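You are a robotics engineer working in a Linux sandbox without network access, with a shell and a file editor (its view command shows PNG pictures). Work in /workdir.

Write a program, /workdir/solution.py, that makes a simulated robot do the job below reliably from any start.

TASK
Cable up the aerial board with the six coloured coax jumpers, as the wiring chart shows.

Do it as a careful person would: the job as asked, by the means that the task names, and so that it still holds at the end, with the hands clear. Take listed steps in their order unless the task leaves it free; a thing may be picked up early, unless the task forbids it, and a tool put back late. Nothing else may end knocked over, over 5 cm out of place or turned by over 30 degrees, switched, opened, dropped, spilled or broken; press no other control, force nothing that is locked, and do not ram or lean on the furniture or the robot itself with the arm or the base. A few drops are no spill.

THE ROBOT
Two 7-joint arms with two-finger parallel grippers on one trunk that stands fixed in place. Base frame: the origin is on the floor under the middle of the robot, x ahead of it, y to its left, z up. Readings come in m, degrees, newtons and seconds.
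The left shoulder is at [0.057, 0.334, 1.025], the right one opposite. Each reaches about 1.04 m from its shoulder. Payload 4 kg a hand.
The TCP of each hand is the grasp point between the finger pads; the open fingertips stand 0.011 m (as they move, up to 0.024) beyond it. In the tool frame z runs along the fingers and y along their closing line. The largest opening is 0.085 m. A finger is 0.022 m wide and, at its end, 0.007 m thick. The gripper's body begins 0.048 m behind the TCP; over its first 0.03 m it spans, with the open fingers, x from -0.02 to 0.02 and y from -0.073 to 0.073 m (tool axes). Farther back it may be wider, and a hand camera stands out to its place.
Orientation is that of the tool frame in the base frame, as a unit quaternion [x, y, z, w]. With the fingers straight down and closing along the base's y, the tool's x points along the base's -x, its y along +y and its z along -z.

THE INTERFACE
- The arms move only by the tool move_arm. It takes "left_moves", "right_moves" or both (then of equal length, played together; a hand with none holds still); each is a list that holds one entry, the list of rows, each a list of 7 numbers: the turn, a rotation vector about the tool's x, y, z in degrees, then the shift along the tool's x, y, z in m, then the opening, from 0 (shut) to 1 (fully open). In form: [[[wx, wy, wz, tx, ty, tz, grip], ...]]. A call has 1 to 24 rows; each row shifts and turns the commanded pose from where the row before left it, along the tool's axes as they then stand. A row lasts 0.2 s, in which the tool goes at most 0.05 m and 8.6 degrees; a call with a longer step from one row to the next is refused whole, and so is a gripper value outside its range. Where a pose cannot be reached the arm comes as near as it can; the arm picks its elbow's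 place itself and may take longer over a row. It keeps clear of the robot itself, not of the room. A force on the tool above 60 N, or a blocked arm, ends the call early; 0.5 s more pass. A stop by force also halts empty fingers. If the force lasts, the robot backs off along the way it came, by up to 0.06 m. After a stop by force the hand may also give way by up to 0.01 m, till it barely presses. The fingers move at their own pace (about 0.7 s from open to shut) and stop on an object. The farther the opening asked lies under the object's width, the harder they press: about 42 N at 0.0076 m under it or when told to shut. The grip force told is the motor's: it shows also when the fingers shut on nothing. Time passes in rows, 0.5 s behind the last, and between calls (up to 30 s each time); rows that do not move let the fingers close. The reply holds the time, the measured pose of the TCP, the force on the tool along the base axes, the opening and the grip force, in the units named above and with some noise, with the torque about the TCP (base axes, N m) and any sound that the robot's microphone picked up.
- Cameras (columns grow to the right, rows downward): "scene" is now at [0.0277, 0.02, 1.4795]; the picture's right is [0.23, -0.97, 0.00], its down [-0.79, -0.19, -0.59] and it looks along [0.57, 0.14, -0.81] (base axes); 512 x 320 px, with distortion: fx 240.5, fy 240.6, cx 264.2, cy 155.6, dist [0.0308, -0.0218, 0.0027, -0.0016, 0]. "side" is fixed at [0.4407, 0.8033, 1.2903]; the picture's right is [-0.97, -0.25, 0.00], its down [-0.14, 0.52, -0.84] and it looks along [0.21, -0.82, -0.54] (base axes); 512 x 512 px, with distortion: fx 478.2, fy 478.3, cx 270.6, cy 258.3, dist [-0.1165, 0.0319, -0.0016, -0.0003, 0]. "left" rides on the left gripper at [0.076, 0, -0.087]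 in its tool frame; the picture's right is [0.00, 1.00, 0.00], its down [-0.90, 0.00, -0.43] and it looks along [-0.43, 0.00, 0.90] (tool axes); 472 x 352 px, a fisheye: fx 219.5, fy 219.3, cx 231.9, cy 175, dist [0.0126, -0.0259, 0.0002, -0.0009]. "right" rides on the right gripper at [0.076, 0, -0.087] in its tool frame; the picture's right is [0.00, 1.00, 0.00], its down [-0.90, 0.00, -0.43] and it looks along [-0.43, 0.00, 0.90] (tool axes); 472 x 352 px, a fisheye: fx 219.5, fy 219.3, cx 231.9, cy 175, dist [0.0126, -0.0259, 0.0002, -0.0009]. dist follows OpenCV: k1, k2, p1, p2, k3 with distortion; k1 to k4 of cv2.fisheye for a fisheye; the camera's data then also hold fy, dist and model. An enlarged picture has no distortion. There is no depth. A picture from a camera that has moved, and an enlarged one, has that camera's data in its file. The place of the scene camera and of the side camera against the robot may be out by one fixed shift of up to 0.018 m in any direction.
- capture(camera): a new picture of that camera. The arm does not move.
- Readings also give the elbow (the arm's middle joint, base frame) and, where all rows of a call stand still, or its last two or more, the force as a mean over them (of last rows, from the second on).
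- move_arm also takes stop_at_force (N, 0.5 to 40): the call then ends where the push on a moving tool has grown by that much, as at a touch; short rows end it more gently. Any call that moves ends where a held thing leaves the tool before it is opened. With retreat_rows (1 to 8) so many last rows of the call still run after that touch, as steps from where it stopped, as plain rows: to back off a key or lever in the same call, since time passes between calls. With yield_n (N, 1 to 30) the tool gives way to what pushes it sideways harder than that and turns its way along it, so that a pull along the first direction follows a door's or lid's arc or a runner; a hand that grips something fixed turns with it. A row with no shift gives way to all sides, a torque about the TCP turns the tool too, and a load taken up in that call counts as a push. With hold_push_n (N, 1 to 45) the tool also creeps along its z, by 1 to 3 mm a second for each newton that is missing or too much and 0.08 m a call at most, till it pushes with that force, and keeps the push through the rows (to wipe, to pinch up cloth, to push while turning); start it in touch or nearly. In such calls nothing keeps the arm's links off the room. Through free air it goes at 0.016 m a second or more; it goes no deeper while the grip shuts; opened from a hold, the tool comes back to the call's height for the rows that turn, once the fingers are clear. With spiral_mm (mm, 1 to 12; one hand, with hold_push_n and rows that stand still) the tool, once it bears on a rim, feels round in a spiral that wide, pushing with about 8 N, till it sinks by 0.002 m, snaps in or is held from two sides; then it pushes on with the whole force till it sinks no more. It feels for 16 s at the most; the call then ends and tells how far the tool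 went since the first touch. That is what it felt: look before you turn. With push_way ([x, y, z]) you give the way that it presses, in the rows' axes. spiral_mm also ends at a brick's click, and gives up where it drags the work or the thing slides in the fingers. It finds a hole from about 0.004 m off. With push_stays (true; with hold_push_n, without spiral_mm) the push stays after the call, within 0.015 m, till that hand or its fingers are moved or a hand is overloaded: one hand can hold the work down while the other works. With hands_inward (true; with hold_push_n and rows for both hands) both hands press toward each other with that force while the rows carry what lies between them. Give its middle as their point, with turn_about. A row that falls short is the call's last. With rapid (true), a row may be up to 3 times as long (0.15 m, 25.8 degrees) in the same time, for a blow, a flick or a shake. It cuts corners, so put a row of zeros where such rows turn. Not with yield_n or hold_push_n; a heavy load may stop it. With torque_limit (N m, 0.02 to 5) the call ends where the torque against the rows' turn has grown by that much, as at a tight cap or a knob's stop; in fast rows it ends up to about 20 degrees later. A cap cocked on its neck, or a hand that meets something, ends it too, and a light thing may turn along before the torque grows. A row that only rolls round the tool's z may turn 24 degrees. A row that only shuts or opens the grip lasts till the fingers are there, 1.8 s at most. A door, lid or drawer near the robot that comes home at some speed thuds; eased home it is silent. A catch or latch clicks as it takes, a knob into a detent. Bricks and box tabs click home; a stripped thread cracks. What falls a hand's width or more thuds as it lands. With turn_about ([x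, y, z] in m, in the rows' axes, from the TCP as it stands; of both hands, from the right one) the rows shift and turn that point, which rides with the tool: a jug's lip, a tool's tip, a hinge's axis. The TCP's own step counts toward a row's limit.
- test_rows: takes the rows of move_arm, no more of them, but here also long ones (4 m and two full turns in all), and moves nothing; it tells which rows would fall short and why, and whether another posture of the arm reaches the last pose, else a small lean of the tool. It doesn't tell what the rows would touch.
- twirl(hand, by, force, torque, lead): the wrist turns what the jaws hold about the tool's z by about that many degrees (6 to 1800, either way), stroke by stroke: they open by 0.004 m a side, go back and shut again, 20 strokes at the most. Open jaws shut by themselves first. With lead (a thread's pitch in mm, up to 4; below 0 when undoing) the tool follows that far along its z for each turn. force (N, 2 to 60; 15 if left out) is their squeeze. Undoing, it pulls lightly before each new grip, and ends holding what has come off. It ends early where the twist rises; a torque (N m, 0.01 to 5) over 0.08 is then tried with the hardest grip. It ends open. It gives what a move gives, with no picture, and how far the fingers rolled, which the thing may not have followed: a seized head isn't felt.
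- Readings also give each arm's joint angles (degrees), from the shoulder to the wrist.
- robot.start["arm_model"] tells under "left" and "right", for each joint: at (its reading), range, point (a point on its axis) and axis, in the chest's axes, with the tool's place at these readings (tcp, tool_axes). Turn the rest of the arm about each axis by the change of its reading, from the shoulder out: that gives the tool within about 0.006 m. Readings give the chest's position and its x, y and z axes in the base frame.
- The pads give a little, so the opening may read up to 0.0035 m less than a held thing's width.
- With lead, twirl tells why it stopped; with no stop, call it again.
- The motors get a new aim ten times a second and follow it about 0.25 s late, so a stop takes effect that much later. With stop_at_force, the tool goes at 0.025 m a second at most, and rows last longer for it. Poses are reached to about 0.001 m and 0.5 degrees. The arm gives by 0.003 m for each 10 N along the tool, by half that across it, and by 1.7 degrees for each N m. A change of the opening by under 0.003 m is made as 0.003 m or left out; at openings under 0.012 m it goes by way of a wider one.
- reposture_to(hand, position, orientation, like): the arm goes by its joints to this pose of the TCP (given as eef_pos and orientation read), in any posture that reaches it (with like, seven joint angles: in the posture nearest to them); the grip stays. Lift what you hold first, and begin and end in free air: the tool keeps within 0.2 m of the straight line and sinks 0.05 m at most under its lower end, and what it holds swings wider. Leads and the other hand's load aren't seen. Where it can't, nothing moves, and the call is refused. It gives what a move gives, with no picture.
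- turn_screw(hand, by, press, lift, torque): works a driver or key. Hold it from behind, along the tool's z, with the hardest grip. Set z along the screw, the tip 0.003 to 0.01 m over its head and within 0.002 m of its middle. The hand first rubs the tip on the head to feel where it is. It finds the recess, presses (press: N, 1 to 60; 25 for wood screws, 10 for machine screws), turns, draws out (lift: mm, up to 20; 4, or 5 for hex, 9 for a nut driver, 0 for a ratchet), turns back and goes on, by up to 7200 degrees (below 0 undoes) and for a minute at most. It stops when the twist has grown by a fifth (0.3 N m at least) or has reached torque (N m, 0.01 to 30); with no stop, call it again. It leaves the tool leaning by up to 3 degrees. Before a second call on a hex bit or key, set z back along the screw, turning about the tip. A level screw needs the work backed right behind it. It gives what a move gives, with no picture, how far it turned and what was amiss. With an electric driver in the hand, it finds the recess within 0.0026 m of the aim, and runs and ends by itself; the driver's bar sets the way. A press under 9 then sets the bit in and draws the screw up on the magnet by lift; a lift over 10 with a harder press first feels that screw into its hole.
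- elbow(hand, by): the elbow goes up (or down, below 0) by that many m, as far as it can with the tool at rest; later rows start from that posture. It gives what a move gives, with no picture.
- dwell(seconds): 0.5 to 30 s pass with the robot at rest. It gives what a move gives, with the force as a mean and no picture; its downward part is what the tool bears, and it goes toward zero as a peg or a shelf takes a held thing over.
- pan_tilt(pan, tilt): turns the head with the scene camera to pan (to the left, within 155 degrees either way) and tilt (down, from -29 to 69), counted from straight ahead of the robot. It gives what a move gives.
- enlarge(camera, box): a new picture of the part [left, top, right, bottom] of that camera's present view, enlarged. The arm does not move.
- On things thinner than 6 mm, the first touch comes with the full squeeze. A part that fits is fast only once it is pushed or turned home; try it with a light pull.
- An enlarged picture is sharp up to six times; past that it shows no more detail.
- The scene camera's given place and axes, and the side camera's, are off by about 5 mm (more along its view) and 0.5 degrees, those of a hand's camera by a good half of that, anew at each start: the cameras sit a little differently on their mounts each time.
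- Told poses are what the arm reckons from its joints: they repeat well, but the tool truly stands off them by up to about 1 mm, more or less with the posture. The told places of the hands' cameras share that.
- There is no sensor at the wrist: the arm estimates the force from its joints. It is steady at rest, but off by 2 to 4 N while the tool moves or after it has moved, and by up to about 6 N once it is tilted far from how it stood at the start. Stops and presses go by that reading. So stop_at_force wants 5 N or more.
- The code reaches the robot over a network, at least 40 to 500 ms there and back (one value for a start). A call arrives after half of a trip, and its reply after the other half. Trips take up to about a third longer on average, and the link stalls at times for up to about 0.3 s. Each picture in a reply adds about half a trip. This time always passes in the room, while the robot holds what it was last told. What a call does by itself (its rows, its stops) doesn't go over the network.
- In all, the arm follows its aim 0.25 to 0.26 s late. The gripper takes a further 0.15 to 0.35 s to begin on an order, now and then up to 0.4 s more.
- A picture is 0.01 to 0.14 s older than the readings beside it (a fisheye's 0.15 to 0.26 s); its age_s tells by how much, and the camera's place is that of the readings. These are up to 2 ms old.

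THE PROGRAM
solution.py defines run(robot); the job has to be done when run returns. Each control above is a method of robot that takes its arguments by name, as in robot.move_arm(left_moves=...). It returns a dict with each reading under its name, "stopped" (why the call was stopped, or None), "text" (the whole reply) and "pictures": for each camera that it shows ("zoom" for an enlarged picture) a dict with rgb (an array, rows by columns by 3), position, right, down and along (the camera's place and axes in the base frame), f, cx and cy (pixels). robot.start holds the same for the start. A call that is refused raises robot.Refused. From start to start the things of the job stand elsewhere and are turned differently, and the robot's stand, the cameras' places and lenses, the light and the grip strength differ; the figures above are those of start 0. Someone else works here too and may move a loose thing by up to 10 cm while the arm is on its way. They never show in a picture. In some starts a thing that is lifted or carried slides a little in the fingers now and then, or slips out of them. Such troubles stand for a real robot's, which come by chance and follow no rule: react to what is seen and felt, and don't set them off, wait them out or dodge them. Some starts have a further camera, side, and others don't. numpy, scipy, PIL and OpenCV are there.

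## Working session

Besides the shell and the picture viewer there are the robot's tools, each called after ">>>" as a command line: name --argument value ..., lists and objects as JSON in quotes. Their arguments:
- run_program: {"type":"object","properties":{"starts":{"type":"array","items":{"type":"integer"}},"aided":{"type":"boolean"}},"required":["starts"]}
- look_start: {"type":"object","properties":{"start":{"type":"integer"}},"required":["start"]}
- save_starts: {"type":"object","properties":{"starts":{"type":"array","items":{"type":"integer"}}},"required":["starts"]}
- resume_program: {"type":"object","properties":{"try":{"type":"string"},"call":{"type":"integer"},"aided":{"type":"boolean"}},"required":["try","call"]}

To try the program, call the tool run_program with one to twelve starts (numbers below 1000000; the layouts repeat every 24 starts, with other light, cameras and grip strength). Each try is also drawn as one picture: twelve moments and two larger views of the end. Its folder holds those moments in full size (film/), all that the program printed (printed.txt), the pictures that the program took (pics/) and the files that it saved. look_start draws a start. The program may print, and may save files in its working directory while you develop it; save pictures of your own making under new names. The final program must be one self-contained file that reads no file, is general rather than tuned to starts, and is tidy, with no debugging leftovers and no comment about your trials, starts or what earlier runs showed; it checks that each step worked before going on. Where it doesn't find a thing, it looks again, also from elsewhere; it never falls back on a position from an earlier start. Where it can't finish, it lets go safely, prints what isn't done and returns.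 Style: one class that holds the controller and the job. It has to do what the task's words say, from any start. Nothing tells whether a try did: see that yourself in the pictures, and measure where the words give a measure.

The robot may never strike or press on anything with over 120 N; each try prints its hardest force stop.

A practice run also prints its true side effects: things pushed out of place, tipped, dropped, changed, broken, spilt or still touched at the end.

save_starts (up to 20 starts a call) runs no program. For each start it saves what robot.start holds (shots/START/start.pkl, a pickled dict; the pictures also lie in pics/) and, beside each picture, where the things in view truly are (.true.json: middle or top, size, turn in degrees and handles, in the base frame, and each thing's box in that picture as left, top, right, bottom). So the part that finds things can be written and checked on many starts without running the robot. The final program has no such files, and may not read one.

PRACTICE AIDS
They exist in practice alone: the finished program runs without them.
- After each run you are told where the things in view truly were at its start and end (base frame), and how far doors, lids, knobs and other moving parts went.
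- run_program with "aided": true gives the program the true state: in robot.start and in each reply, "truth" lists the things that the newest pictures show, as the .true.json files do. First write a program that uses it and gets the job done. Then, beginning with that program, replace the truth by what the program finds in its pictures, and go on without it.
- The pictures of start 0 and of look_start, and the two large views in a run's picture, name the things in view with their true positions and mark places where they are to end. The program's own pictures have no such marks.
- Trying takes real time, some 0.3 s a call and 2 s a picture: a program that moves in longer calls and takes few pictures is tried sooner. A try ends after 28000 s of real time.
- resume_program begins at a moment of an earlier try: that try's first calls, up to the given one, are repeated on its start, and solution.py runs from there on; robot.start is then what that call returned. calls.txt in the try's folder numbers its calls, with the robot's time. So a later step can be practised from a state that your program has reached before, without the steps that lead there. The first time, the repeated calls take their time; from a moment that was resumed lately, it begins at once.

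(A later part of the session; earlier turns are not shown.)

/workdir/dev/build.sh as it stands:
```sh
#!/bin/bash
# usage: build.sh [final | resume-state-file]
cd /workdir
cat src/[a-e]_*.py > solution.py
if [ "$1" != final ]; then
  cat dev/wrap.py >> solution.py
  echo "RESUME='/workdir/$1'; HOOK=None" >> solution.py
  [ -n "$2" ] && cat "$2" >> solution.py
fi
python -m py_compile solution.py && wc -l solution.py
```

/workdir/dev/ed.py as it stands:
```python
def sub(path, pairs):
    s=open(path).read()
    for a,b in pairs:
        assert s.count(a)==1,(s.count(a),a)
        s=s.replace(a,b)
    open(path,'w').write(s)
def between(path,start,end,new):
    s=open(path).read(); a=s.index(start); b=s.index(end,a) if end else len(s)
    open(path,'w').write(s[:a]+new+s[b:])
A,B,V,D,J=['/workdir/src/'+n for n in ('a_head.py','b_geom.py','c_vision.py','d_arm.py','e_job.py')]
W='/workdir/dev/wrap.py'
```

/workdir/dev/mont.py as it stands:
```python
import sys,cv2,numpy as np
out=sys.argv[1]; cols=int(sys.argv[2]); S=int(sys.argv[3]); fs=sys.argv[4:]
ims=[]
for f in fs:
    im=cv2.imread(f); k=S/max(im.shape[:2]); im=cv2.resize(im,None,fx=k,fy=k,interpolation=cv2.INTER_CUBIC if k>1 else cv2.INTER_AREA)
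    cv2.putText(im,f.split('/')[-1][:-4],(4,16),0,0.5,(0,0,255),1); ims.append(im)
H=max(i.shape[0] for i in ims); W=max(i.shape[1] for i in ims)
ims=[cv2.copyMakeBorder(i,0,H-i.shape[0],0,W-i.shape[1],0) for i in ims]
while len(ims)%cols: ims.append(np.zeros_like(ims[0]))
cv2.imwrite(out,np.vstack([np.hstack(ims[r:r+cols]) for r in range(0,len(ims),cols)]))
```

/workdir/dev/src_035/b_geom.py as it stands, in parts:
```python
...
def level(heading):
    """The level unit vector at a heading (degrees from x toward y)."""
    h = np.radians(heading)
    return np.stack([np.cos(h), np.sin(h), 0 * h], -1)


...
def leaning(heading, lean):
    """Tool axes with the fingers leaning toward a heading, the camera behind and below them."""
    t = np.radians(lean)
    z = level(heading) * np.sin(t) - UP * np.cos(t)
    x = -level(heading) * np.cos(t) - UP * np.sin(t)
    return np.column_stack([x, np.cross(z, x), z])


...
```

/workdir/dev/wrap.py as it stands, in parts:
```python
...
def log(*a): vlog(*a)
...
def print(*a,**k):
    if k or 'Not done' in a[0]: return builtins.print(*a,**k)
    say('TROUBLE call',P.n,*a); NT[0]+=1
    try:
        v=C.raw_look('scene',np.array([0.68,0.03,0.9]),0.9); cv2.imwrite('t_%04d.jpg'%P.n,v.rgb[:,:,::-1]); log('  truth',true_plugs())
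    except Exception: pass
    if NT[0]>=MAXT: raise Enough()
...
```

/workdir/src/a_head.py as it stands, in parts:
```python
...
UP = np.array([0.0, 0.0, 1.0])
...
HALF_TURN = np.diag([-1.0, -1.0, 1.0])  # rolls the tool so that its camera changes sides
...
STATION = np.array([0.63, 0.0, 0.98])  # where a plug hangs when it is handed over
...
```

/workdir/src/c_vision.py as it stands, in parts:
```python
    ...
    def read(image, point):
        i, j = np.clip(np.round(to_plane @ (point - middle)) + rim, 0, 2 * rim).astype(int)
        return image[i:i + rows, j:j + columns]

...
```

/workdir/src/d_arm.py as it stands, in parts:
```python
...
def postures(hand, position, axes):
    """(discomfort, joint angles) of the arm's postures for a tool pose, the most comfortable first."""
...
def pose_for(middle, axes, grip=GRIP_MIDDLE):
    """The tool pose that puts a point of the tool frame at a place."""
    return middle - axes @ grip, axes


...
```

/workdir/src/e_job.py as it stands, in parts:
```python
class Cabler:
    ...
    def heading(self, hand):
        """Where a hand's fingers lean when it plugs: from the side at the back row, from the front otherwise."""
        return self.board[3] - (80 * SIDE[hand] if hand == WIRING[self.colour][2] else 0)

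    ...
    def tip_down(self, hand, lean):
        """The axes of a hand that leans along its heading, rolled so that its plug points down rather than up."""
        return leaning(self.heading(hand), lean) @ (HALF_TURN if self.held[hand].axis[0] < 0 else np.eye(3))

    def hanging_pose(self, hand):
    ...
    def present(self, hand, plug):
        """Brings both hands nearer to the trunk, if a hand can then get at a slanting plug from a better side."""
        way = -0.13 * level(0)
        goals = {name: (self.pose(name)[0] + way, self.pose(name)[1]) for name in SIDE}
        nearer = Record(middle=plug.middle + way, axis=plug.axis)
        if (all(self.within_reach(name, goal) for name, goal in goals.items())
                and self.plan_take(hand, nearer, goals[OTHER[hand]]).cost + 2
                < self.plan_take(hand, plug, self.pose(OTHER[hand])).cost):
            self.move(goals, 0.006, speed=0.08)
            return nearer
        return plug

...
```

```bash
cd /workdir; grep -v "   move\|reposture\|nudge" runs/041_start16/log.txt | cut -c1-170 | head -70; python dev/mont.py v/m.png 4 340 runs/041_start16/o_03[4-7]*
```

```text
340 605 == step blue {'left': True, 'right': None} 6
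340 605 take_hanging right
345 609   hanging [ 0.604  -0.011   0.9967] [-0.2271 -0.3941 -0.8905] 27 [0.58 0.61] err [-0.   1.   1.7] tilt 26 1.3s
345 609    plan_take 16.1 lean 43 head 143 yaw -240
345 609    plan_take 17.7 lean 37 head 113 yaw -260
345 609    plan_take 17.7 lean 37 head 113 yaw -260
348 613   hanging [ 0.6042 -0.0111  0.9965] [-0.2293 -0.3961 -0.8891] 27 [0.64 0.65] err [0.2 0.9 1.5] tilt 26 1.0s
350 617   follow [-2.2 -0.4  0.4] 0.38 terr [ 4.9  0.5 -9.6] tilt 27
352 622 TROUBLE call 352 blue jumper: the fingers did not shut on the jumper
353 622   truth [(array([0.56 , 0.   , 1.157]), 13), (array([0.595, 0.001, 0.992]), 26)]
357 630 == step blue {'left': True, 'right': None} 6
357 630 take_hanging right
362 635   hanging [ 0.6042 -0.0105  0.9958] [-0.2175 -0.3904 -0.8946] 27 [0.54 0.59] err [-0.8  0.5  0.8] tilt 26 1.3s
362 635    plan_take 16.4 lean 43 head 143 yaw -240
362 635    plan_take 22.0 lean 39 head 120 yaw -240
363 640    plan_take 16.4 lean 43 head 143 yaw -240
366 643   hanging [ 0.4773 -0.0126  0.9958] [-0.2055 -0.4079 -0.8896] 27 [0.67 0.67] err [0.3 1.4 0.8] tilt 27 1.1s
368 647   follow [-0.4 -0.3 -0.2] 0.62 terr [-1.2 -0.2  0.1] tilt 27
369 650   took right 0.0139 [ 5.5 -0.  20. ]
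370 650   held right [ 5.4  0.3 20.2] ang 55.4 True score 0.57 tilt 25 terr [-1.2  0.2  0.2] tilt 24
370 650 == step blue {'left': False, 'right': True} 6
370 650 hand_over left
375 660 == step blue {'left': None, 'right': True} 6
375 660 take_hanging left
380 664   hanging [ 0.5803 -0.0312  0.9911] [ 0.4741 -0.2187 -0.8529] 31 [0.5  0.69] err [-0.7  0.8  1.1] tilt 31 1.4s
380 664    plan_take 9.3 lean 75 head -3 yaw -0
380 664    plan_take 9.3 lean 75 head -3 yaw -0
380 664    plan_take 9.3 lean 75 head -3 yaw -0
383 669   hanging [ 0.5804 -0.0314  0.9909] [ 0.4724 -0.2143 -0.855 ] 31 [0.59 0.71] err [-0.6  0.6  0.9] tilt 31 1.0s
385 673   follow [ 0.  -0.1 -0.1] 0.58 terr [-0.7  0.4 -0.8] tilt 31
386 676   took left 0.0136 [ 5. -0. 20.]
387 676   held left [ 4.3 -0.3 22.3] ang 47.4 True score 0.34 tilt 30 terr [-1.5  1.2  0.5] tilt 30
387 676 == step blue {'left': True, 'right': True} 6
387 676 carry_to_board
390 683 plug_in right FLATS 1
394 686   held right [ 5.1  0.9 20.1] ang 51.5 True score 0.53 tilt 4 terr [-1.4  1.6 -0.5] tilt 2
397 690   probe right mouth [-0.2  0. ] [-0.5, -1.1, 1.1]
400 694   ! move_arm None |  | ['heard: snap']
401 696   pressed (True, True)
405 706   seated FLATS 1 right BA [ 0.6976 -0.0548  0.7908] true (array([ 0.699, -0.055,  0.803]), 2)
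405 706 == step blue {'left': True, 'right': None} 7
405 706 plug_in left SPLITTER B
409 710   held left [ 5.7 -0.2 20.9] ang 49.2 True score 0.42 tilt 2 terr [-0.   0.8 -0.6] tilt 1
412 714   probe left mouth [0.2 0.6] [-0.2, -0.2, 1.6]
415 718   ! move_arm None |  | ['heard: snap']
416 720   pressed (True, True)
420 730   seated SPLITTER B left BA [ 0.6185 -0.0884  0.7908] true (array([ 0.618, -0.089,  0.803]), 2)
420 730 end: calls 420 clock 730.1 seated 8
```

View /workdir/v/m.png

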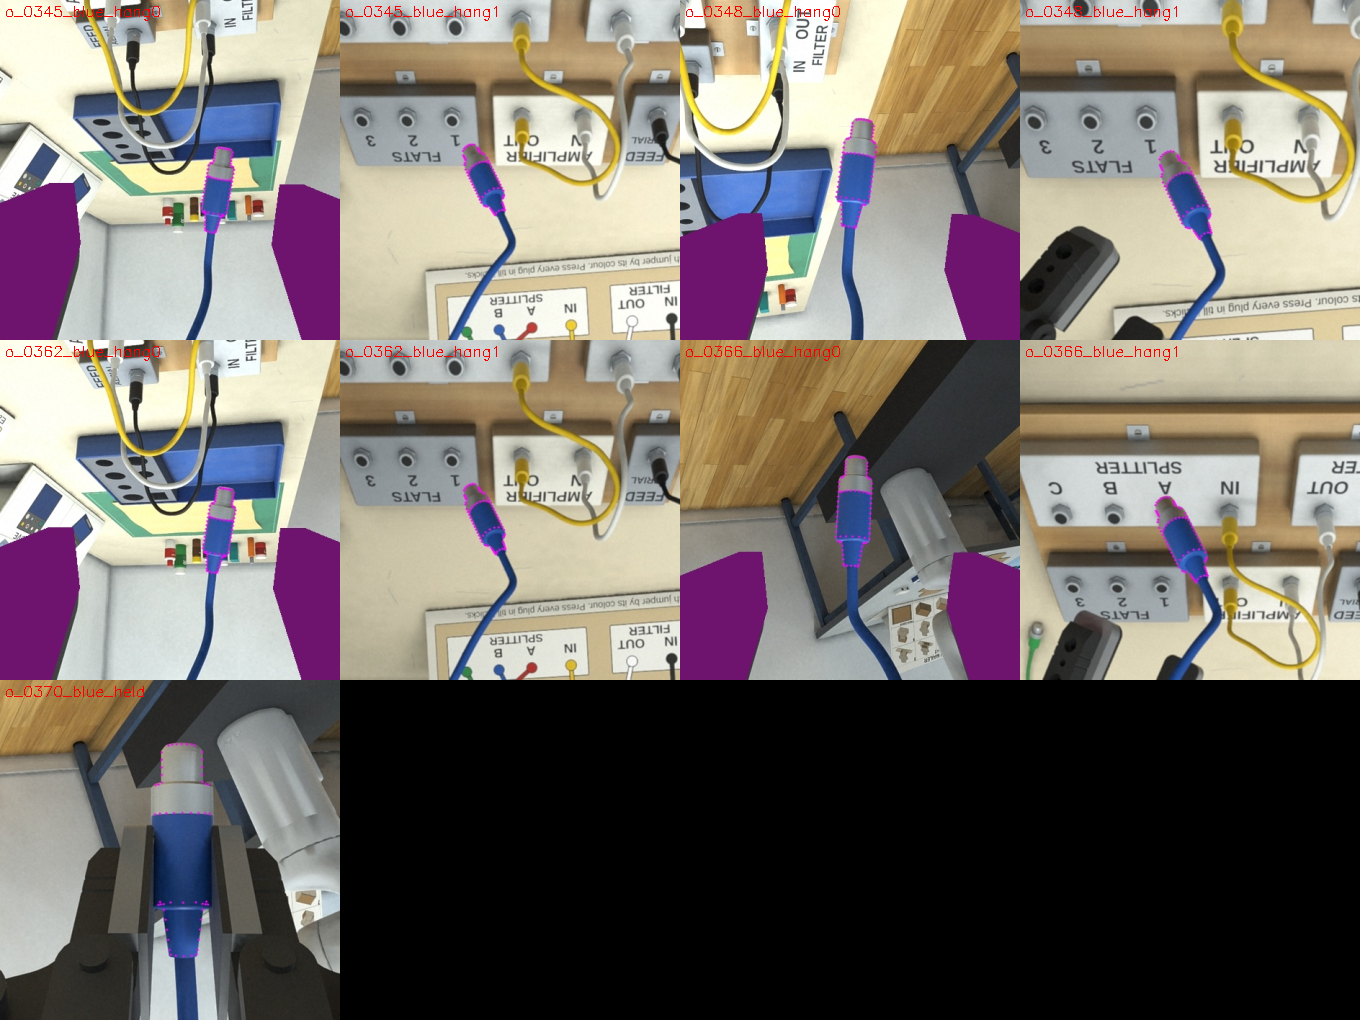

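```bash
cd /workdir; sed -i 's/goals\[OTHER\[hand\]\]).cost + 2$/goals[OTHER[hand]]).cost + 1/' src/e_job.py; grep -n "cost + 1" src/e_job.py; dev/build.sh; df -h /workdir | tail -1
```

```text
440:                and self.plan_take(hand, nearer, goals[OTHER[hand]]).cost + 1
1561 solution.py
/dev/vda        252G  7.3G   74G   9% /
```

>>> run_program --starts '[24,26,29,31,32,33]' --aided true

```text
start 24: the program ran to its end; ended at 924 s after 572 calls; force stops 0; side effects: none; picture: runs/042_start24/film.png
truly, at the start (base frame, m): black coax jumper middle [0.48, 0.317, 0.742]; black coax plug middle [0.553, 0.37, 0.747], turned -70.0 degrees; black coax plug middle [0.569, 0.325, 0.747], turned -70.0 degrees; white coax jumper middle [0.807, 0.03, 0.743]; white coax plug middle [0.83, -0.056, 0.747], turned -155.0 degrees; white coax plug middle [0.782, -0.056, 0.747], turned -3.0 degrees; yellow coax jumper middle [0.795, 0.367, 0.743]; yellow coax plug middle [0.715, 0.327, 0.747], turned -81.0 degrees; yellow coax plug middle [0.706, 0.375, 0.747], turned -81.0 degrees; red coax jumper middle [0.51, -0.205, 0.743]; red coax plug middle [0.582, -0.151, 0.747], turned -68.0 degrees; red coax plug middle [0.599, -0.196, 0.747], turned -68.0 degrees; blue coax jumper middle [0.785, 0.137, 0.743]; blue coax plug middle [0.767, 0.224, 0.747], turned 1.0 degrees; blue coax plug middle [0.815, 0.221, 0.747], turned -2.0 degrees; green coax jumper middle [0.877, -0.227, 0.743]
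truly, at the end (base frame, m): black coax jumper middle [0.627, 0.179, 0.858]; black coax plug middle [0.582, 0.22, 0.803], turned 30.0 degrees; black coax plug middle [0.661, 0.218, 0.803], turned -133.0 degrees; white coax jumper middle [0.639, 0.191, 0.856]; white coax plug middle [0.659, 0.146, 0.803], turned 124.0 degrees; white coax plug middle [0.581, 0.168, 0.803], turned -75.0 degrees; yellow coax jumper middle [0.621, 0.116, 0.873]; yellow coax plug middle [0.579, 0.086, 0.803], turned -142.0 degrees; yellow coax plug middle [0.658, 0.086, 0.803], turned -130.0 degrees; red coax jumper middle [0.617, -0.026, 0.883]; red coax plug middle [0.578, 0.032, 0.803], turned -137.0 degrees; red coax plug middle [0.654, -0.07, 0.803], turned -137.0 degrees; blue coax jumper middle [0.612, 0.032, 0.828]; blue coax plug middle [0.656, 0.018, 0.803], turned 156.0 degrees; blue coax plug middle [0.575, -0.014, 0.803], turned -136.0 degrees; green coax jumper middle [0.604, -0.014, 0.845]
end: calls 572 clock 924.1 seated 12

start 26: the program ran to its end; ended at 1025 s after 605 calls; force stops 0; side effects: none; picture: runs/042_start26/film.png
truly, at the start (base frame, m): black coax jumper middle [0.492, 0.266, 0.743]; black coax plug middle [0.567, 0.314, 0.747], turned -74.0 degrees; black coax plug middle [0.581, 0.269, 0.747], turned -72.0 degrees; white coax jumper middle [0.832, -0.043, 0.748]; white coax plug middle [0.875, -0.107, 0.747], turned -170.0 degrees; white coax plug middle [0.827, -0.115, 0.747], turned -171.0 degrees; yellow coax jumper middle [0.845, 0.3, 0.743]; yellow coax plug middle [0.783, 0.236, 0.747], turned -62.0 degrees; yellow coax plug middle [0.759, 0.278, 0.747], turned -62.0 degrees; red coax jumper middle [0.533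, -0.289, 0.743]; red coax plug middle [0.622, -0.28, 0.747], turned -98.0 degrees; red coax plug middle [0.614, -0.328, 0.747], turned -99.0 degrees; blue coax jumper middle [0.79, -0.058, 0.744]; blue coax plug middle [0.779, 0.031, 0.747], turned -8.0 degrees; blue coax plug middle [0.826, 0.024, 0.747], turned -130.0 degrees; green coax jumper middle [0.798, -0.293, 0.743]
truly, at the end (base frame, m): black coax jumper middle [0.637, 0.077, 0.87]; black coax plug middle [0.594, 0.112, 0.804], turned 38.0 degrees; black coax plug middle [0.673, 0.11, 0.803], turned -155.0 degrees; white coax jumper middle [0.642, 0.074, 0.867]; white coax plug middle [0.671, 0.038, 0.803], turned 35.0 degrees; white coax plug middle [0.593, 0.06, 0.803], turned -4.0 degrees; yellow coax jumper middle [0.633, 0.008, 0.874]; yellow coax plug middle [0.59, -0.022, 0.803], turned -149.0 degrees; yellow coax plug middle [0.67, -0.022, 0.803], turned -118.0 degrees; red coax jumper middle [0.654, -0.103, 0.859]; red coax plug middle [0.666, -0.177, 0.803], turned 151.0 degrees; red coax plug middle [0.59, -0.076, 0.803], turned -38.0 degrees; blue coax jumper middle [0.621, -0.063, 0.847]; blue coax plug middle [0.668, -0.09, 0.803], turned 105.0 degrees; blue coax plug middle [0.588, -0.122, 0.803], turned 12.0 degrees; green coax jumper middle [0.631, -0.123, 0.874]
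end: calls 604 clock 1024.6 seated 12

start 29: the program ran to its end; ended at 1085 s after 576 calls; force stops 0; side effects: none; picture: runs/042_start29/film.png
truly, at the start (base frame, m): black coax jumper middle [0.584, 0.357, 0.743]; black coax plug middle [0.673, 0.365, 0.747], turned -77.0 degrees; black coax plug middle [0.664, 0.318, 0.747], turned 77.0 degrees; white coax jumper middle [0.841, 0.095, 0.743]; white coax plug middle [0.869, 0.01, 0.747], turned 92.0 degrees; white coax plug middle [0.821, 0.008, 0.747], turned 2.0 degrees; yellow coax jumper middle [0.848, 0.329, 0.743]; yellow coax plug middle [0.769, 0.288, 0.747], turned -81.0 degrees; yellow coax plug middle [0.759, 0.335, 0.747], turned -81.0 degrees; red coax jumper middle [0.58, -0.194, 0.743]; red coax plug middle [0.669, -0.187, 0.747], turned -100.0 degrees; red coax plug middle [0.659, -0.234, 0.747], turned -101.0 degrees; blue coax jumper middle [0.854, 0.101, 0.744]; blue coax plug middle [0.803, 0.174, 0.747], turned -78.0 degrees; blue coax plug middle [0.848, 0.19, 0.747], turned -161.0 degrees; green coax jumper middle [0.886, -0.198, 0.743]
truly, at the end (base frame, m): black coax jumper middle [0.663, 0.184, 0.874]; black coax plug middle [0.619, 0.214, 0.803], turned 31.0 degrees; black coax plug middle [0.699, 0.215, 0.803], turned -142.0 degrees; white coax jumper middle [0.66, 0.156, 0.887]; white coax plug middle [0.62, 0.162, 0.803], turned -128.0 degrees; white coax plug middle [0.7, 0.143, 0.803], turned -85.0 degrees; yellow coax jumper middle [0.667, 0.117, 0.859]; yellow coax plug middle [0.7, 0.083, 0.803], turned 138.0 degrees; yellow coax plug middle [0.621, 0.08, 0.803], turned -103.0 degrees; red coax jumper middle [0.663, -0.03,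 0.884]; red coax plug middle [0.622, 0.026, 0.804], turned -136.0 degrees; red coax plug middle [0.702, -0.073, 0.803], turned -129.0 degrees; blue coax jumper middle [0.658, 0.033, 0.829]; blue coax plug middle [0.622, -0.02, 0.803], turned 173.0 degrees; blue coax plug middle [0.701, 0.015, 0.803], turned -81.0 degrees; green coax jumper middle [0.654, -0.018, 0.832]
end: calls 575 clock 1084.5 seated 12

start 31: the program ran to its end; ended at 1005 s after 614 calls; force stops 0; side effects: none; picture: runs/042_start31/film.png
truly, at the start (base frame, m): black coax jumper middle [0.561, 0.344, 0.743]; black coax plug middle [0.649, 0.36, 0.747], turned -72.0 degrees; black coax plug middle [0.644, 0.312, 0.747], turned 82.0 degrees; white coax jumper middle [0.82, -0.02, 0.743]; white coax plug middle [0.851, -0.103, 0.747], turned -152.0 degrees; white coax plug middle [0.803, -0.108, 0.747], turned 3.0 degrees; yellow coax jumper middle [0.835, 0.354, 0.743]; yellow coax plug middle [0.757, 0.311, 0.747], turned -79.0 degrees; yellow coax plug middle [0.746, 0.357, 0.747], turned -79.0 degrees; red coax jumper middle [0.481, -0.204, 0.742]; red coax plug middle [0.568, -0.183, 0.747], turned 91.0 degrees; red coax plug middle [0.566, -0.231, 0.747], turned -92.0 degrees; blue coax jumper middle [0.872, 0.094, 0.743]; blue coax plug middle [0.825, 0.171, 0.747], turned 20.0 degrees; blue coax plug middle [0.872, 0.183, 0.747], turned 17.0 degrees; green coax jumper middle [0.841, -0.259, 0.743]
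truly, at the end (base frame, m): black coax jumper middle [0.628, 0.164, 0.872]; black coax plug middle [0.579, 0.188, 0.803], turned 43.0 degrees; black coax plug middle [0.658, 0.2, 0.803], turned -133.0 degrees; white coax jumper middle [0.63, 0.147, 0.884]; white coax plug middle [0.587, 0.137, 0.803], turned -155.0 degrees; white coax plug middle [0.668, 0.129, 0.803], turned -106.0 degrees; yellow coax jumper middle [0.635, 0.091, 0.876]; yellow coax plug middle [0.599, 0.056, 0.803], turned -137.0 degrees; yellow coax plug middle [0.677, 0.07, 0.803], turned -112.0 degrees; red coax jumper middle [0.656, -0.037, 0.883]; red coax plug middle [0.608, 0.003, 0.803], turned -140.0 degrees; red coax plug middle [0.7, -0.085, 0.803], turned -102.0 degrees; blue coax jumper middle [0.644, 0.012, 0.831]; blue coax plug middle [0.687, 0.002, 0.803], turned 162.0 degrees; blue coax plug middle [0.614, -0.043, 0.803], turned -125.0 degrees; green coax jumper middle [0.642, -0.033, 0.847]
TROUBLE call 144 white jumper: the right arm cannot reach its goal
TROUBLE call 147 white jumper: the right arm cannot reach its goal
end: calls 613 clock 1004.6 seated 12

start 32: the program ran to its end; ended at 963 s after 578 calls; force stops 0; side effects: none; picture: runs/042_start32/film.png
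truly, at the start (base frame, m): black coax jumper middle [0.597, 0.279, 0.743]; black coax plug middle [0.682, 0.307, 0.747], turned -64.0 degrees; black coax plug middle [0.684, 0.259, 0.747], turned 90.0 degrees; white coax jumper middle [0.839, -0.008, 0.745]; white coax plug middle [0.87, -0.093, 0.747], turned -173.0 degrees; white coax plug middle [0.824, -0.094, 0.747], turned -175.0 degrees; yellow coax jumper middle [0.861, 0.293, 0.743]; yellow coax plug middle [0.789, 0.24, 0.747], turned -71.0 degrees; yellow coax plug middle [0.772, 0.285, 0.747], turned -71.0 degrees; red coax jumper middle [0.569, -0.253, 0.743]; red coax plug middle [0.656, -0.233, 0.747], turned -91.0 degrees; red coax plug middle [0.654, -0.281, 0.747], turned -92.0 degrees; blue coax jumper middle [0.841, 0.042, 0.745]; blue coax plug middle [0.791, 0.118, 0.747], turned 17.0 degrees; blue coax plug middle [0.849, 0.132, 0.747], turned 10.0 degrees; green coax jumper middle [0.914, -0.244, 0.743]
truly, at the end (base frame, m): black coax jumper middle [0.629, 0.16, 0.881]; black coax plug middle [0.667, 0.139, 0.803], turned 140.0 degrees; black coax plug middle [0.588, 0.133, 0.803], turned 143.0 degrees; white coax jumper middle [0.647, 0.11, 0.855]; white coax plug middle [0.673, 0.068, 0.803], turned 141.0 degrees; white coax plug middle [0.593, 0.081, 0.803], turned -75.0 degrees; yellow coax jumper middle [0.639, 0.035, 0.872]; yellow coax plug middle [0.6, -0.001, 0.803], turned -140.0 degrees; yellow coax plug middle [0.678, 0.008, 0.803], turned -120.0 degrees; red coax jumper middle [0.649, -0.109, 0.883]; red coax plug middle [0.605, -0.055, 0.803], turned -132.0 degrees; red coax plug middle [0.692, -0.147, 0.803], turned -126.0 degrees; blue coax jumper middle [0.641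, -0.044, 0.835]; blue coax plug middle [0.684, -0.059, 0.803], turned 151.0 degrees; blue coax plug middle [0.609, -0.1, 0.803], turned -110.0 degrees; green coax jumper middle [0.645, -0.091, 0.851]
end: calls 577 clock 962.6 seated 12

start 33: the program ran to its end; ended at 933 s after 590 calls; force stops 0; side effects: none; picture: runs/042_start33/film.png
truly, at the start (base frame, m): black coax jumper middle [0.589, 0.213, 0.743]; black coax plug middle [0.66, 0.267, 0.747], turned -45.0 degrees; black coax plug middle [0.678, 0.222, 0.747], turned 109.0 degrees; white coax jumper middle [0.808, -0.078, 0.743]; white coax plug middle [0.846, -0.159, 0.747], turned -147.0 degrees; white coax plug middle [0.798, -0.167, 0.747], turned 7.0 degrees; yellow coax jumper middle [0.825, 0.264, 0.743]; yellow coax plug middle [0.741, 0.235, 0.747], turned -89.0 degrees; yellow coax plug middle [0.738, 0.283, 0.747], turned -89.0 degrees; red coax jumper middle [0.557, -0.295, 0.743]; red coax plug middle [0.646, -0.28, 0.747], turned -95.0 degrees; red coax plug middle [0.641, -0.328, 0.747], turned -95.0 degrees; blue coax jumper middle [0.865, 0.091, 0.743]; blue coax plug middle [0.811, 0.162, 0.747], turned 26.0 degrees; blue coax plug middle [0.855, 0.18, 0.747], turned 23.0 degrees; green coax jumper middle [0.818, -0.309, 0.743]
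truly, at the end (base frame, m): black coax jumper middle [0.623, 0.141, 0.882]; black coax plug middle [0.66, 0.121, 0.803], turned 137.0 degrees; black coax plug middle [0.581, 0.118, 0.803], turned 143.0 degrees; white coax jumper middle [0.634, 0.081, 0.877]; white coax plug middle [0.583, 0.066, 0.803], turned 144.0 degrees; white coax plug middle [0.663, 0.049, 0.803], turned -126.0 degrees; yellow coax jumper middle [0.626, 0.016, 0.876]; yellow coax plug middle [0.586, -0.016, 0.803], turned -159.0 degrees; yellow coax plug middle [0.665, -0.011, 0.803], turned -125.0 degrees; red coax jumper middle [0.631, -0.124, 0.884]; red coax plug middle [0.588, -0.07, 0.803], turned -137.0 degrees; red coax plug middle [0.671, -0.166, 0.803], turned -131.0 degrees; blue coax jumper middle [0.62, -0.063, 0.832]; blue coax plug middle [0.59, -0.116, 0.803], turned -139.0 degrees; blue coax plug middle [0.668, -0.079, 0.803], turned -137.0 degrees; green coax jumper middle [0.623, -0.107, 0.844]
TROUBLE call 260 yellow jumper: move_arm was stopped: stopped in row 5 (left hand): the held thing left the tool; the commanded pose is now the measured one
end: calls 590 clock 932.6 seated 12
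```

```bash
cd /workdir; dev/L 042_start31 120 185 170; echo; dev/L 042_start33 245 300 170; python dev/mont.py v/m.png 3 500 $(for s in 24 26 29 31 32 33; do ls runs/042_start$s/p_*.jpg | tail -1; done)
```

```text
123 216   seated FILTER IN right BA [0.5806 0.1887 0.7906] true (array([0.58 , 0.189, 0.803]), 1)
123 216 == step white {'left': None, 'right': None} 2
123 216 pick_up
128 227   top 0.90 [0. 0. 0. 0.]
134 227   grasp right 6.9 [ 0.8022 -0.1147  0.7662] z [ 0.1123  0.7008 -0.7044] y [-0.9936  0.0717 -0.0872] x [ 0.0106 -0.7097 -0.7044] D 0.709 open 25 14
138 245   grasp right 7.5 [ 0.8015 -0.1137  0.7662] z [ 0.0923  0.7038 -0.7044] y [-0.9953  0.0433 -0.0872] x [ 0.0308 -0.7091 -0.7044] D 0.714 open 25 14
142 251   took right 0.0139 [ 8.  -0.  18.9]
144 256 == step white {'left': None, 'right': False} 2
144 256 take_hanging left
144 256 TROUBLE call 144 white jumper: the right arm cannot reach its goal
145 256   truth [(array([ 0.819, -0.019,  0.931]), 8), (array([ 0.81 , -0.132,  1.166]), 83)]
147 258 == step white {'left': None, 'right': False} 2
147 258 take_hanging left
147 258 TROUBLE call 147 white jumper: the right arm cannot reach its goal
148 258   truth [(array([ 0.829, -0.039,  0.929]), 9), (array([ 0.81 , -0.132,  1.166]), 83)]
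150 260 let_go
159 286 == step white {'left': None, 'right': None} 2
159 286 pick_up
161 290   top 0.87 [0. 0. 0. 0.]
167 290   grasp right 2.9 [ 0.7029 -0.1954  0.7659] z [ 0.1264  0.0922 -0.9877] y [-0.5891  0.8081 -0.    ] x [-0.7981 -0.5818 -0.1564] D 0.616 open 22 14
171 310   grasp right 3.4 [ 0.7012 -0.1926  0.7659] z [ 0.1218  0.0981 -0.9877] y [-0.6273  0.7788 -0.    ] x [-0.7692 -0.6196 -0.1564] D 0.616 open 25 14
175 317   took right 0.0139 [ 1.4  0.  18.1]
177 322 == step white {'left': None, 'right': False} 2
177 322 take_hanging left
183 336   hanging [ 0.626  -0.0014  1.0071] [ 0.0163 -0.1716 -0.985 ] 10 [0.56 0.54] err [1.  0.6 1.1] tilt 10 1.4s

245 394 == step yellow {'left': False, 'right': None} 4
245 394 take_hanging right
251 403   hanging [0.6394 0.0199 0.9824] [-0.1416  0.0753 -0.9871] 9 [0.6  0.69] err [0.4 0.9 0.4] tilt 9 1.3s
254 407   hanging [0.6396 0.02   0.9825] [-0.1446  0.0706 -0.987 ] 9 [0.65 0.74] err [0.6 1.  0.5] tilt 9 1.0s
256 410   follow [-0.5  0.  -0.2] 0.67 terr [-0.9  0.   0.6] tilt 9
257 412   took right 0.0141 [ 4.5  0.  20. ]
258 412   held right [ 4.2 -0.6 20.1] ang 45.6 True score 0.53 tilt 5 terr [-1.2 -0.5  0.4] tilt 5
258 412 == step yellow {'left': False, 'right': True} 4
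258 412 hand_over left
260 416   ! move_arm stopped in row 5 (left hand): the held thing left the tool; the commanded pose is now the measured one |  | ['stopped in row 5 (left hand): the held 
260 416 TROUBLE call 260 yellow jumper: move_arm was stopped: stopped in row 5 (left hand): the held thing left the tool; the commanded pose is now the measured one
261 416   truth [(array([0.61 , 0.028, 1.023]), 10), (array([ 0.621, -0.071,  1.152]), 15)]
262 417 == step yellow {'left': False, 'right': True} 4
262 417 hand_over left
265 422 == step yellow {'left': None, 'right': True} 4
265 422 take_hanging left
270 427   hanging [ 0.5971 -0.0226  0.9911] [-0.1725 -0.1931 -0.9659] 15 [0.65 0.68] err [0.1 1.4 1.1] tilt 14 1.6s
273 430   hanging [ 0.5971 -0.0226  0.9914] [-0.1734 -0.1884 -0.9667] 15 [0.64 0.67] err [0.1 1.4 1.4] tilt 14 1.1s
275 434   follow [ 0.  -0.   0.2] 0.66 terr [-1.4  1.1 -1.2] tilt 14
276 436   took left 0.0137 [ 4.  -0.  19.9]
277 436   held left [ 3.2  0.8 21.7] ang 50.7 True score 0.60 tilt 13 terr [-2.1  0.9  0.5] tilt 14
277 436 == step yellow {'left': True, 'right': True} 4
277 436 carry_to_board
280 442 plug_in right AMPLIFIER OUT
284 445   held right [ 4.1 -0.9 20.2] ang 48.5 True score 0.49 tilt 3 terr [-2.2 -0.9  0.7] tilt 4
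291 453   pressed (True, True)
295 462   seated AMPLIFIER OUT right BA [ 0.6653 -0.0096  0.7907] true (array([ 0.665, -0.01 ,  0.803]), 1)
295 462 == step yellow {'left': True, 'right': None} 5
295 462 plug_in left SPLITTER IN
299 466   held left [ 3.4  1.1 22. ] ang 50.9 True score 0.49 tilt 0 terr [-1.6  1.7  0.4] tilt 1
```

View /workdir/v/m.png

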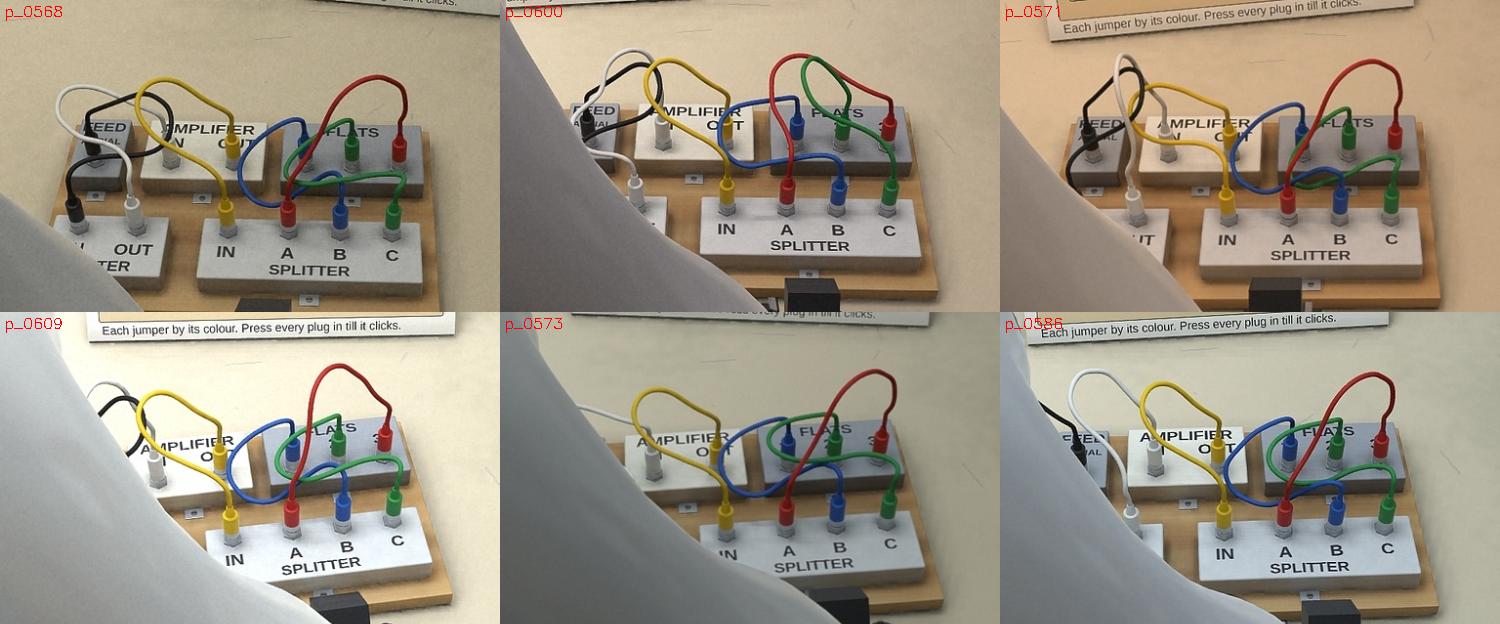

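```bash
cd /workdir; awk '$1>=256 && $1<=266' runs/042_start33/log.txt | cut -c1-200; grep -h "took left" runs/042_start33/log.txt | head -4; python - <<'EOF'
exec(open('/workdir/dev/lib.py').read())
for h,heads in (('right',(50,60,70,76,80,84,88,95,105)),('left',(-30,-15,-4,0,8,20,30)),('left',(-100,-84,-80,-72,-60)),('right',(-20,-4,0,8,20))):
  for hd in heads:
    out=[]
    for lean,flip in ((35,0),(45,1)):
        ax=leaning(hd,lean)@(HALF_TURN if flip else np.eye(3))
        for drop in (0.175,0.235):
            p=pose_for(STATION+drop*UP-0.07*level(hd),ax)
            q=postures(h,*p); out.append('%.1f/%d'%(q[0][0],q[0][1][6]) if q else '--')
    print(h,hd,out)
EOF
```

```text
256 410   follow [-0.5  0.  -0.2] 0.67 terr [-0.9  0.   0.6] tilt 9
257 412    move right 3 [0.6382, 0.0068, 0.9988] [  2.  42. -16.  76. -48.  54. -82.] [0.3, 0.5, 1.3] 0.0141
257 412   took right 0.0141 [ 4.5  0.  20. ]
258 412   held right [ 4.2 -0.6 20.1] ang 45.6 True score 0.53 tilt 5 terr [-1.2 -0.5  0.4] tilt 5
258 412 == step yellow {'left': False, 'right': True} 4
258 412 hand_over left
259 415    move left 7 [0.5236, 0.0182, 1.0771] [ 62.  18.   5. 110.  79.  48.  64.] [2.3, -1.8, 3.3] 0.0141
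259 415    move right 7 [0.6184, -0.078, 1.1057] [   5.   33.   -5.   61.  -31.   77. -102.] [0.8, 0.4, -0.4] 0.0141
260 416   ! move_arm stopped in row 5 (left hand): the held thing left the tool; the commanded pose is now the measured one |  | ['stopped in row 5 (left hand): the held thing left the tool; the comma
260 416    move left 5 [0.6148, 0.0281, 1.0581] [ 53.  25.   8. 103.  84.  39.  66.] [2.0, -1.4, 3.0] 0.003
260 416    move right 5 [0.6191, -0.0778, 1.1714] [   6.   33.   -5.   48.  -31.   88. -109.] [0.1, -0.2, 0.1] 0.0141
260 416 TROUBLE call 260 yellow jumper: move_arm was stopped: stopped in row 5 (left hand): the held thing left the tool; the commanded pose is now the measured one
261 416   truth [(array([0.61 , 0.028, 1.023]), 10), (array([ 0.621, -0.071,  1.152]), 15)]
262 417 == step yellow {'left': False, 'right': True} 4
262 417 hand_over left
263 419    move left 5 [0.5509, -0.0036, 1.0128] [ 61.  28.   6. 109.  87.  46.  52.] [3.9, -0.3, 3.7] 0.003
263 419    move right 5 [0.6189, -0.0773, 1.1754] [   6.   33.   -5.   47.  -31.   88. -109.] [-0.4, -0.1, -0.1] 0.0141
264 421    move left 3 [0.5508, -0.0037, 1.0137] [ 61.  28.   6. 109.  87.  46.  53.] [2.6, -0.1, 4.4] 0.0603
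265 422    move left 3 [0.4655, -0.0066, 1.0138] [ 69.  24.   2. 116.  83.  55.  48.] [4.7, -0.9, 3.9] 0.0603
265 422 == step yellow {'left': None, 'right': True} 4
265 422 take_hanging left
266 423    move left 3 [0.465, -0.0066, 1.013] [ 69.  24.   2. 116.  83.  55.  48.] [3.3, -1.1, 3.6] 0.0603
61 108   took left 0.0141 [ 2.1  0.  20. ]
93 162   took left 0.0141 [ 4.3  0.  19.4]
158 272   took left 0.0141 [ 5.1 -0.  19.8]
192 315   took left 0.0141 [ 5.  -0.  19.6]
right 50 ['0.4/-142', '0.5/-144', '0.0/40', '0.0/34']
right 60 ['0.3/-133', '0.3/-138', '0.1/57', '0.0/51']
right 70 ['0.2/-122', '0.3/-129', '0.1/68', '0.1/62']
right 76 ['0.2/-116', '0.4/-123', '0.1/73', '0.1/66']
right 80 ['0.2/-113', '0.7/-122', '0.1/76', '0.1/69']
right 84 ['0.3/-111', '1.2/-119', '0.1/78', '0.2/69']
right 88 ['0.5/-110', '--', '0.1/79', '0.5/69']
right 95 ['1.4/-107', '--', '0.5/79', '1.9/69']
right 105 ['--', '--', '--', '--']
left -30 ['1.1/151', '1.5/154', '0.0/-11', '0.0/-8']
left -15 ['0.3/139', '0.4/142', '0.0/-50', '0.0/-42']
left -4 ['0.3/126', '0.3/132', '0.1/-66', '0.1/-58']
left 0 ['0.2/121', '0.3/128', '0.1/-71', '0.1/-62']
left 8 ['0.2/114', '0.3/124', '0.1/-78', '0.1/-69']
left 20 ['0.3/108', '1.0/117', '0.1/-84', '0.2/-73']
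left 30 ['0.9/105', '--', '0.4/-82', '1.1/-73']
left -100 ['--', '--', '1.4/79', '--']
left -84 ['0.3/-111', '1.2/-119', '0.1/78', '0.2/69']
left -80 ['0.2/-113', '0.7/-122', '0.1/76', '0.1/69']
left -72 ['0.2/-120', '0.3/-127', '0.1/70', '0.1/63']
left -60 ['0.3/-133', '0.3/-138', '0.1/57', '0.0/51']
right -20 ['0.3/108', '1.0/117', '0.1/-84', '0.2/-73']
right -4 ['0.2/117', '0.3/126', '0.1/-74', '0.1/-66']
right 0 ['0.2/121', '0.3/128', '0.1/-71', '0.1/-62']
right 8 ['0.3/131', '0.3/137', '0.1/-61', '0.0/-53']
right 20 ['0.5/144', '0.6/147', '0.0/-39', '0.0/-32']
```

```bash
cd /workdir; for f in runs/*/log.txt; do grep -q "left the tool" $f && for n in $(grep "TROUBLE.*left the tool" $f | cut -d' ' -f1); do echo "## $f"; awk -v n=$n '$1<=n && ($3=="took"||$3=="pick_up"||$3=="take_hanging"||$3=="hand_over"||$3=="carry_to_board"||$3=="plug_in"){a[++k]=$1" "$2" "$3" "$4} $1==n && $3=="move"{m=m" | "$4" "$6$7$8" gap "$NF; t=$2} END{print a[k-2]"; "a[k-1]"; "a[k]"; slip "n" "t m}' $f; done; done | paste - - | cut -c1-300; ls runs | wc -l
```

```text
## runs/020_start4/log.txt	; ; 39 74 pick_up ; slip 53 97 | right [0.8034,-0.1519,0.8093] gap 0.0
## runs/020_start4/log.txt	; 39 74 pick_up ; 58 104 pick_up ; slip 74 126 | right [0.8026,-0.118,0.8403] gap 0.0
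## runs/030_start11/log.txt	478 700 plug_in left; 498 721 plug_in right; 523 748 pick_up ; slip 543 779 | right [0.7004,-0.3058,0.9706] gap 0.0
## runs/030_start5/log.txt	347 567 plug_in right; 362 585 plug_in left; 378 606 pick_up ; slip 397 645 | left [0.8344,0.2029,0.8023] gap 0.0
## runs/035_start16/log.txt	367 639 take_hanging right; 390 668 took right; 391 668 hand_over left; slip 393 672 | left [0.5262,0.039,1.067] gap 0.0 | right [0.6266,-0.0907,1.1267] gap 0.0133
## runs/042_start33/log.txt	245 394 take_hanging right; 257 412 took right; 258 412 hand_over left; slip 260 416 | left [0.6148,0.0281,1.0581] gap 0.003 | right [0.6191,-0.0778,1.1714] gap 0.0141
78
```

```bash
cd /workdir; cat > dev/t_moved.py <<'EOF'
import re,sys,glob,numpy as np
for f in sorted(sum((glob.glob(f'/workdir/runs/{r}_start*/log.txt') for r in sys.argv[1:]),[])):
    g=None
    for l in open(f):
        w=l.split()
        if len(w)<3: continue
        if w[2]=='pick_up': g=None
        if w[2]=='grasp':
            p=np.array(re.findall(r'\[([^\]]*)\]',l)[0].split(),float)
            if g is not None and np.linalg.norm(p-g)>0.012: print(f.split('/')[-2],w[0],np.round((p-g)*1000))
            g=p
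        if w[2]=='top':
            p=np.array(re.findall(r'\[([^\]]*)\]',l)[0].split(),float)
            if np.abs(p).max()>0.003 or float(w[3])<0.5: print(f.split('/')[-2],l.strip())
        if w[2]=='TROUBLE' and 'no longer' in l: print(f.split('/')[-2],l.strip())
EOF
python dev/t_moved.py 02[7-9] 03[0-9] 04[0-9]
cat > /tmp/e.py <<'EOF'
exec(open('/workdir/dev/ed.py').read())
sub(J,[('''        return leaning(self.heading(hand), lean) @ (HALF_TURN if self.held[hand].axis[0] < 0 else np.eye(3))
''','''        heading = np.clip(self.heading(hand), -80, 80)
        return leaning(heading, lean) @ (HALF_TURN if self.held[hand].axis[0] < 0 else np.eye(3))
''')])
EOF
python /tmp/e.py; dev/build.sh
```

```text
030_start8 548 [-4. 12. -2.]
030_start8 594 [-11.   8.  -1.]
030_start8 596 932 TROUBLE call 596 blue jumper: the plug no longer lies where it was seen
033_start1 554 898   top 0.40 [-0.004 -0.03   0.     0.   ]
033_start1 555 898   top 0.47 [-0.006 -0.032  0.     0.   ]
033_start1 556 898   top 0.36 [-0.003 -0.034  0.     0.   ]
042_start29 310 [-19. -23.   0.]
1562 solution.py
```

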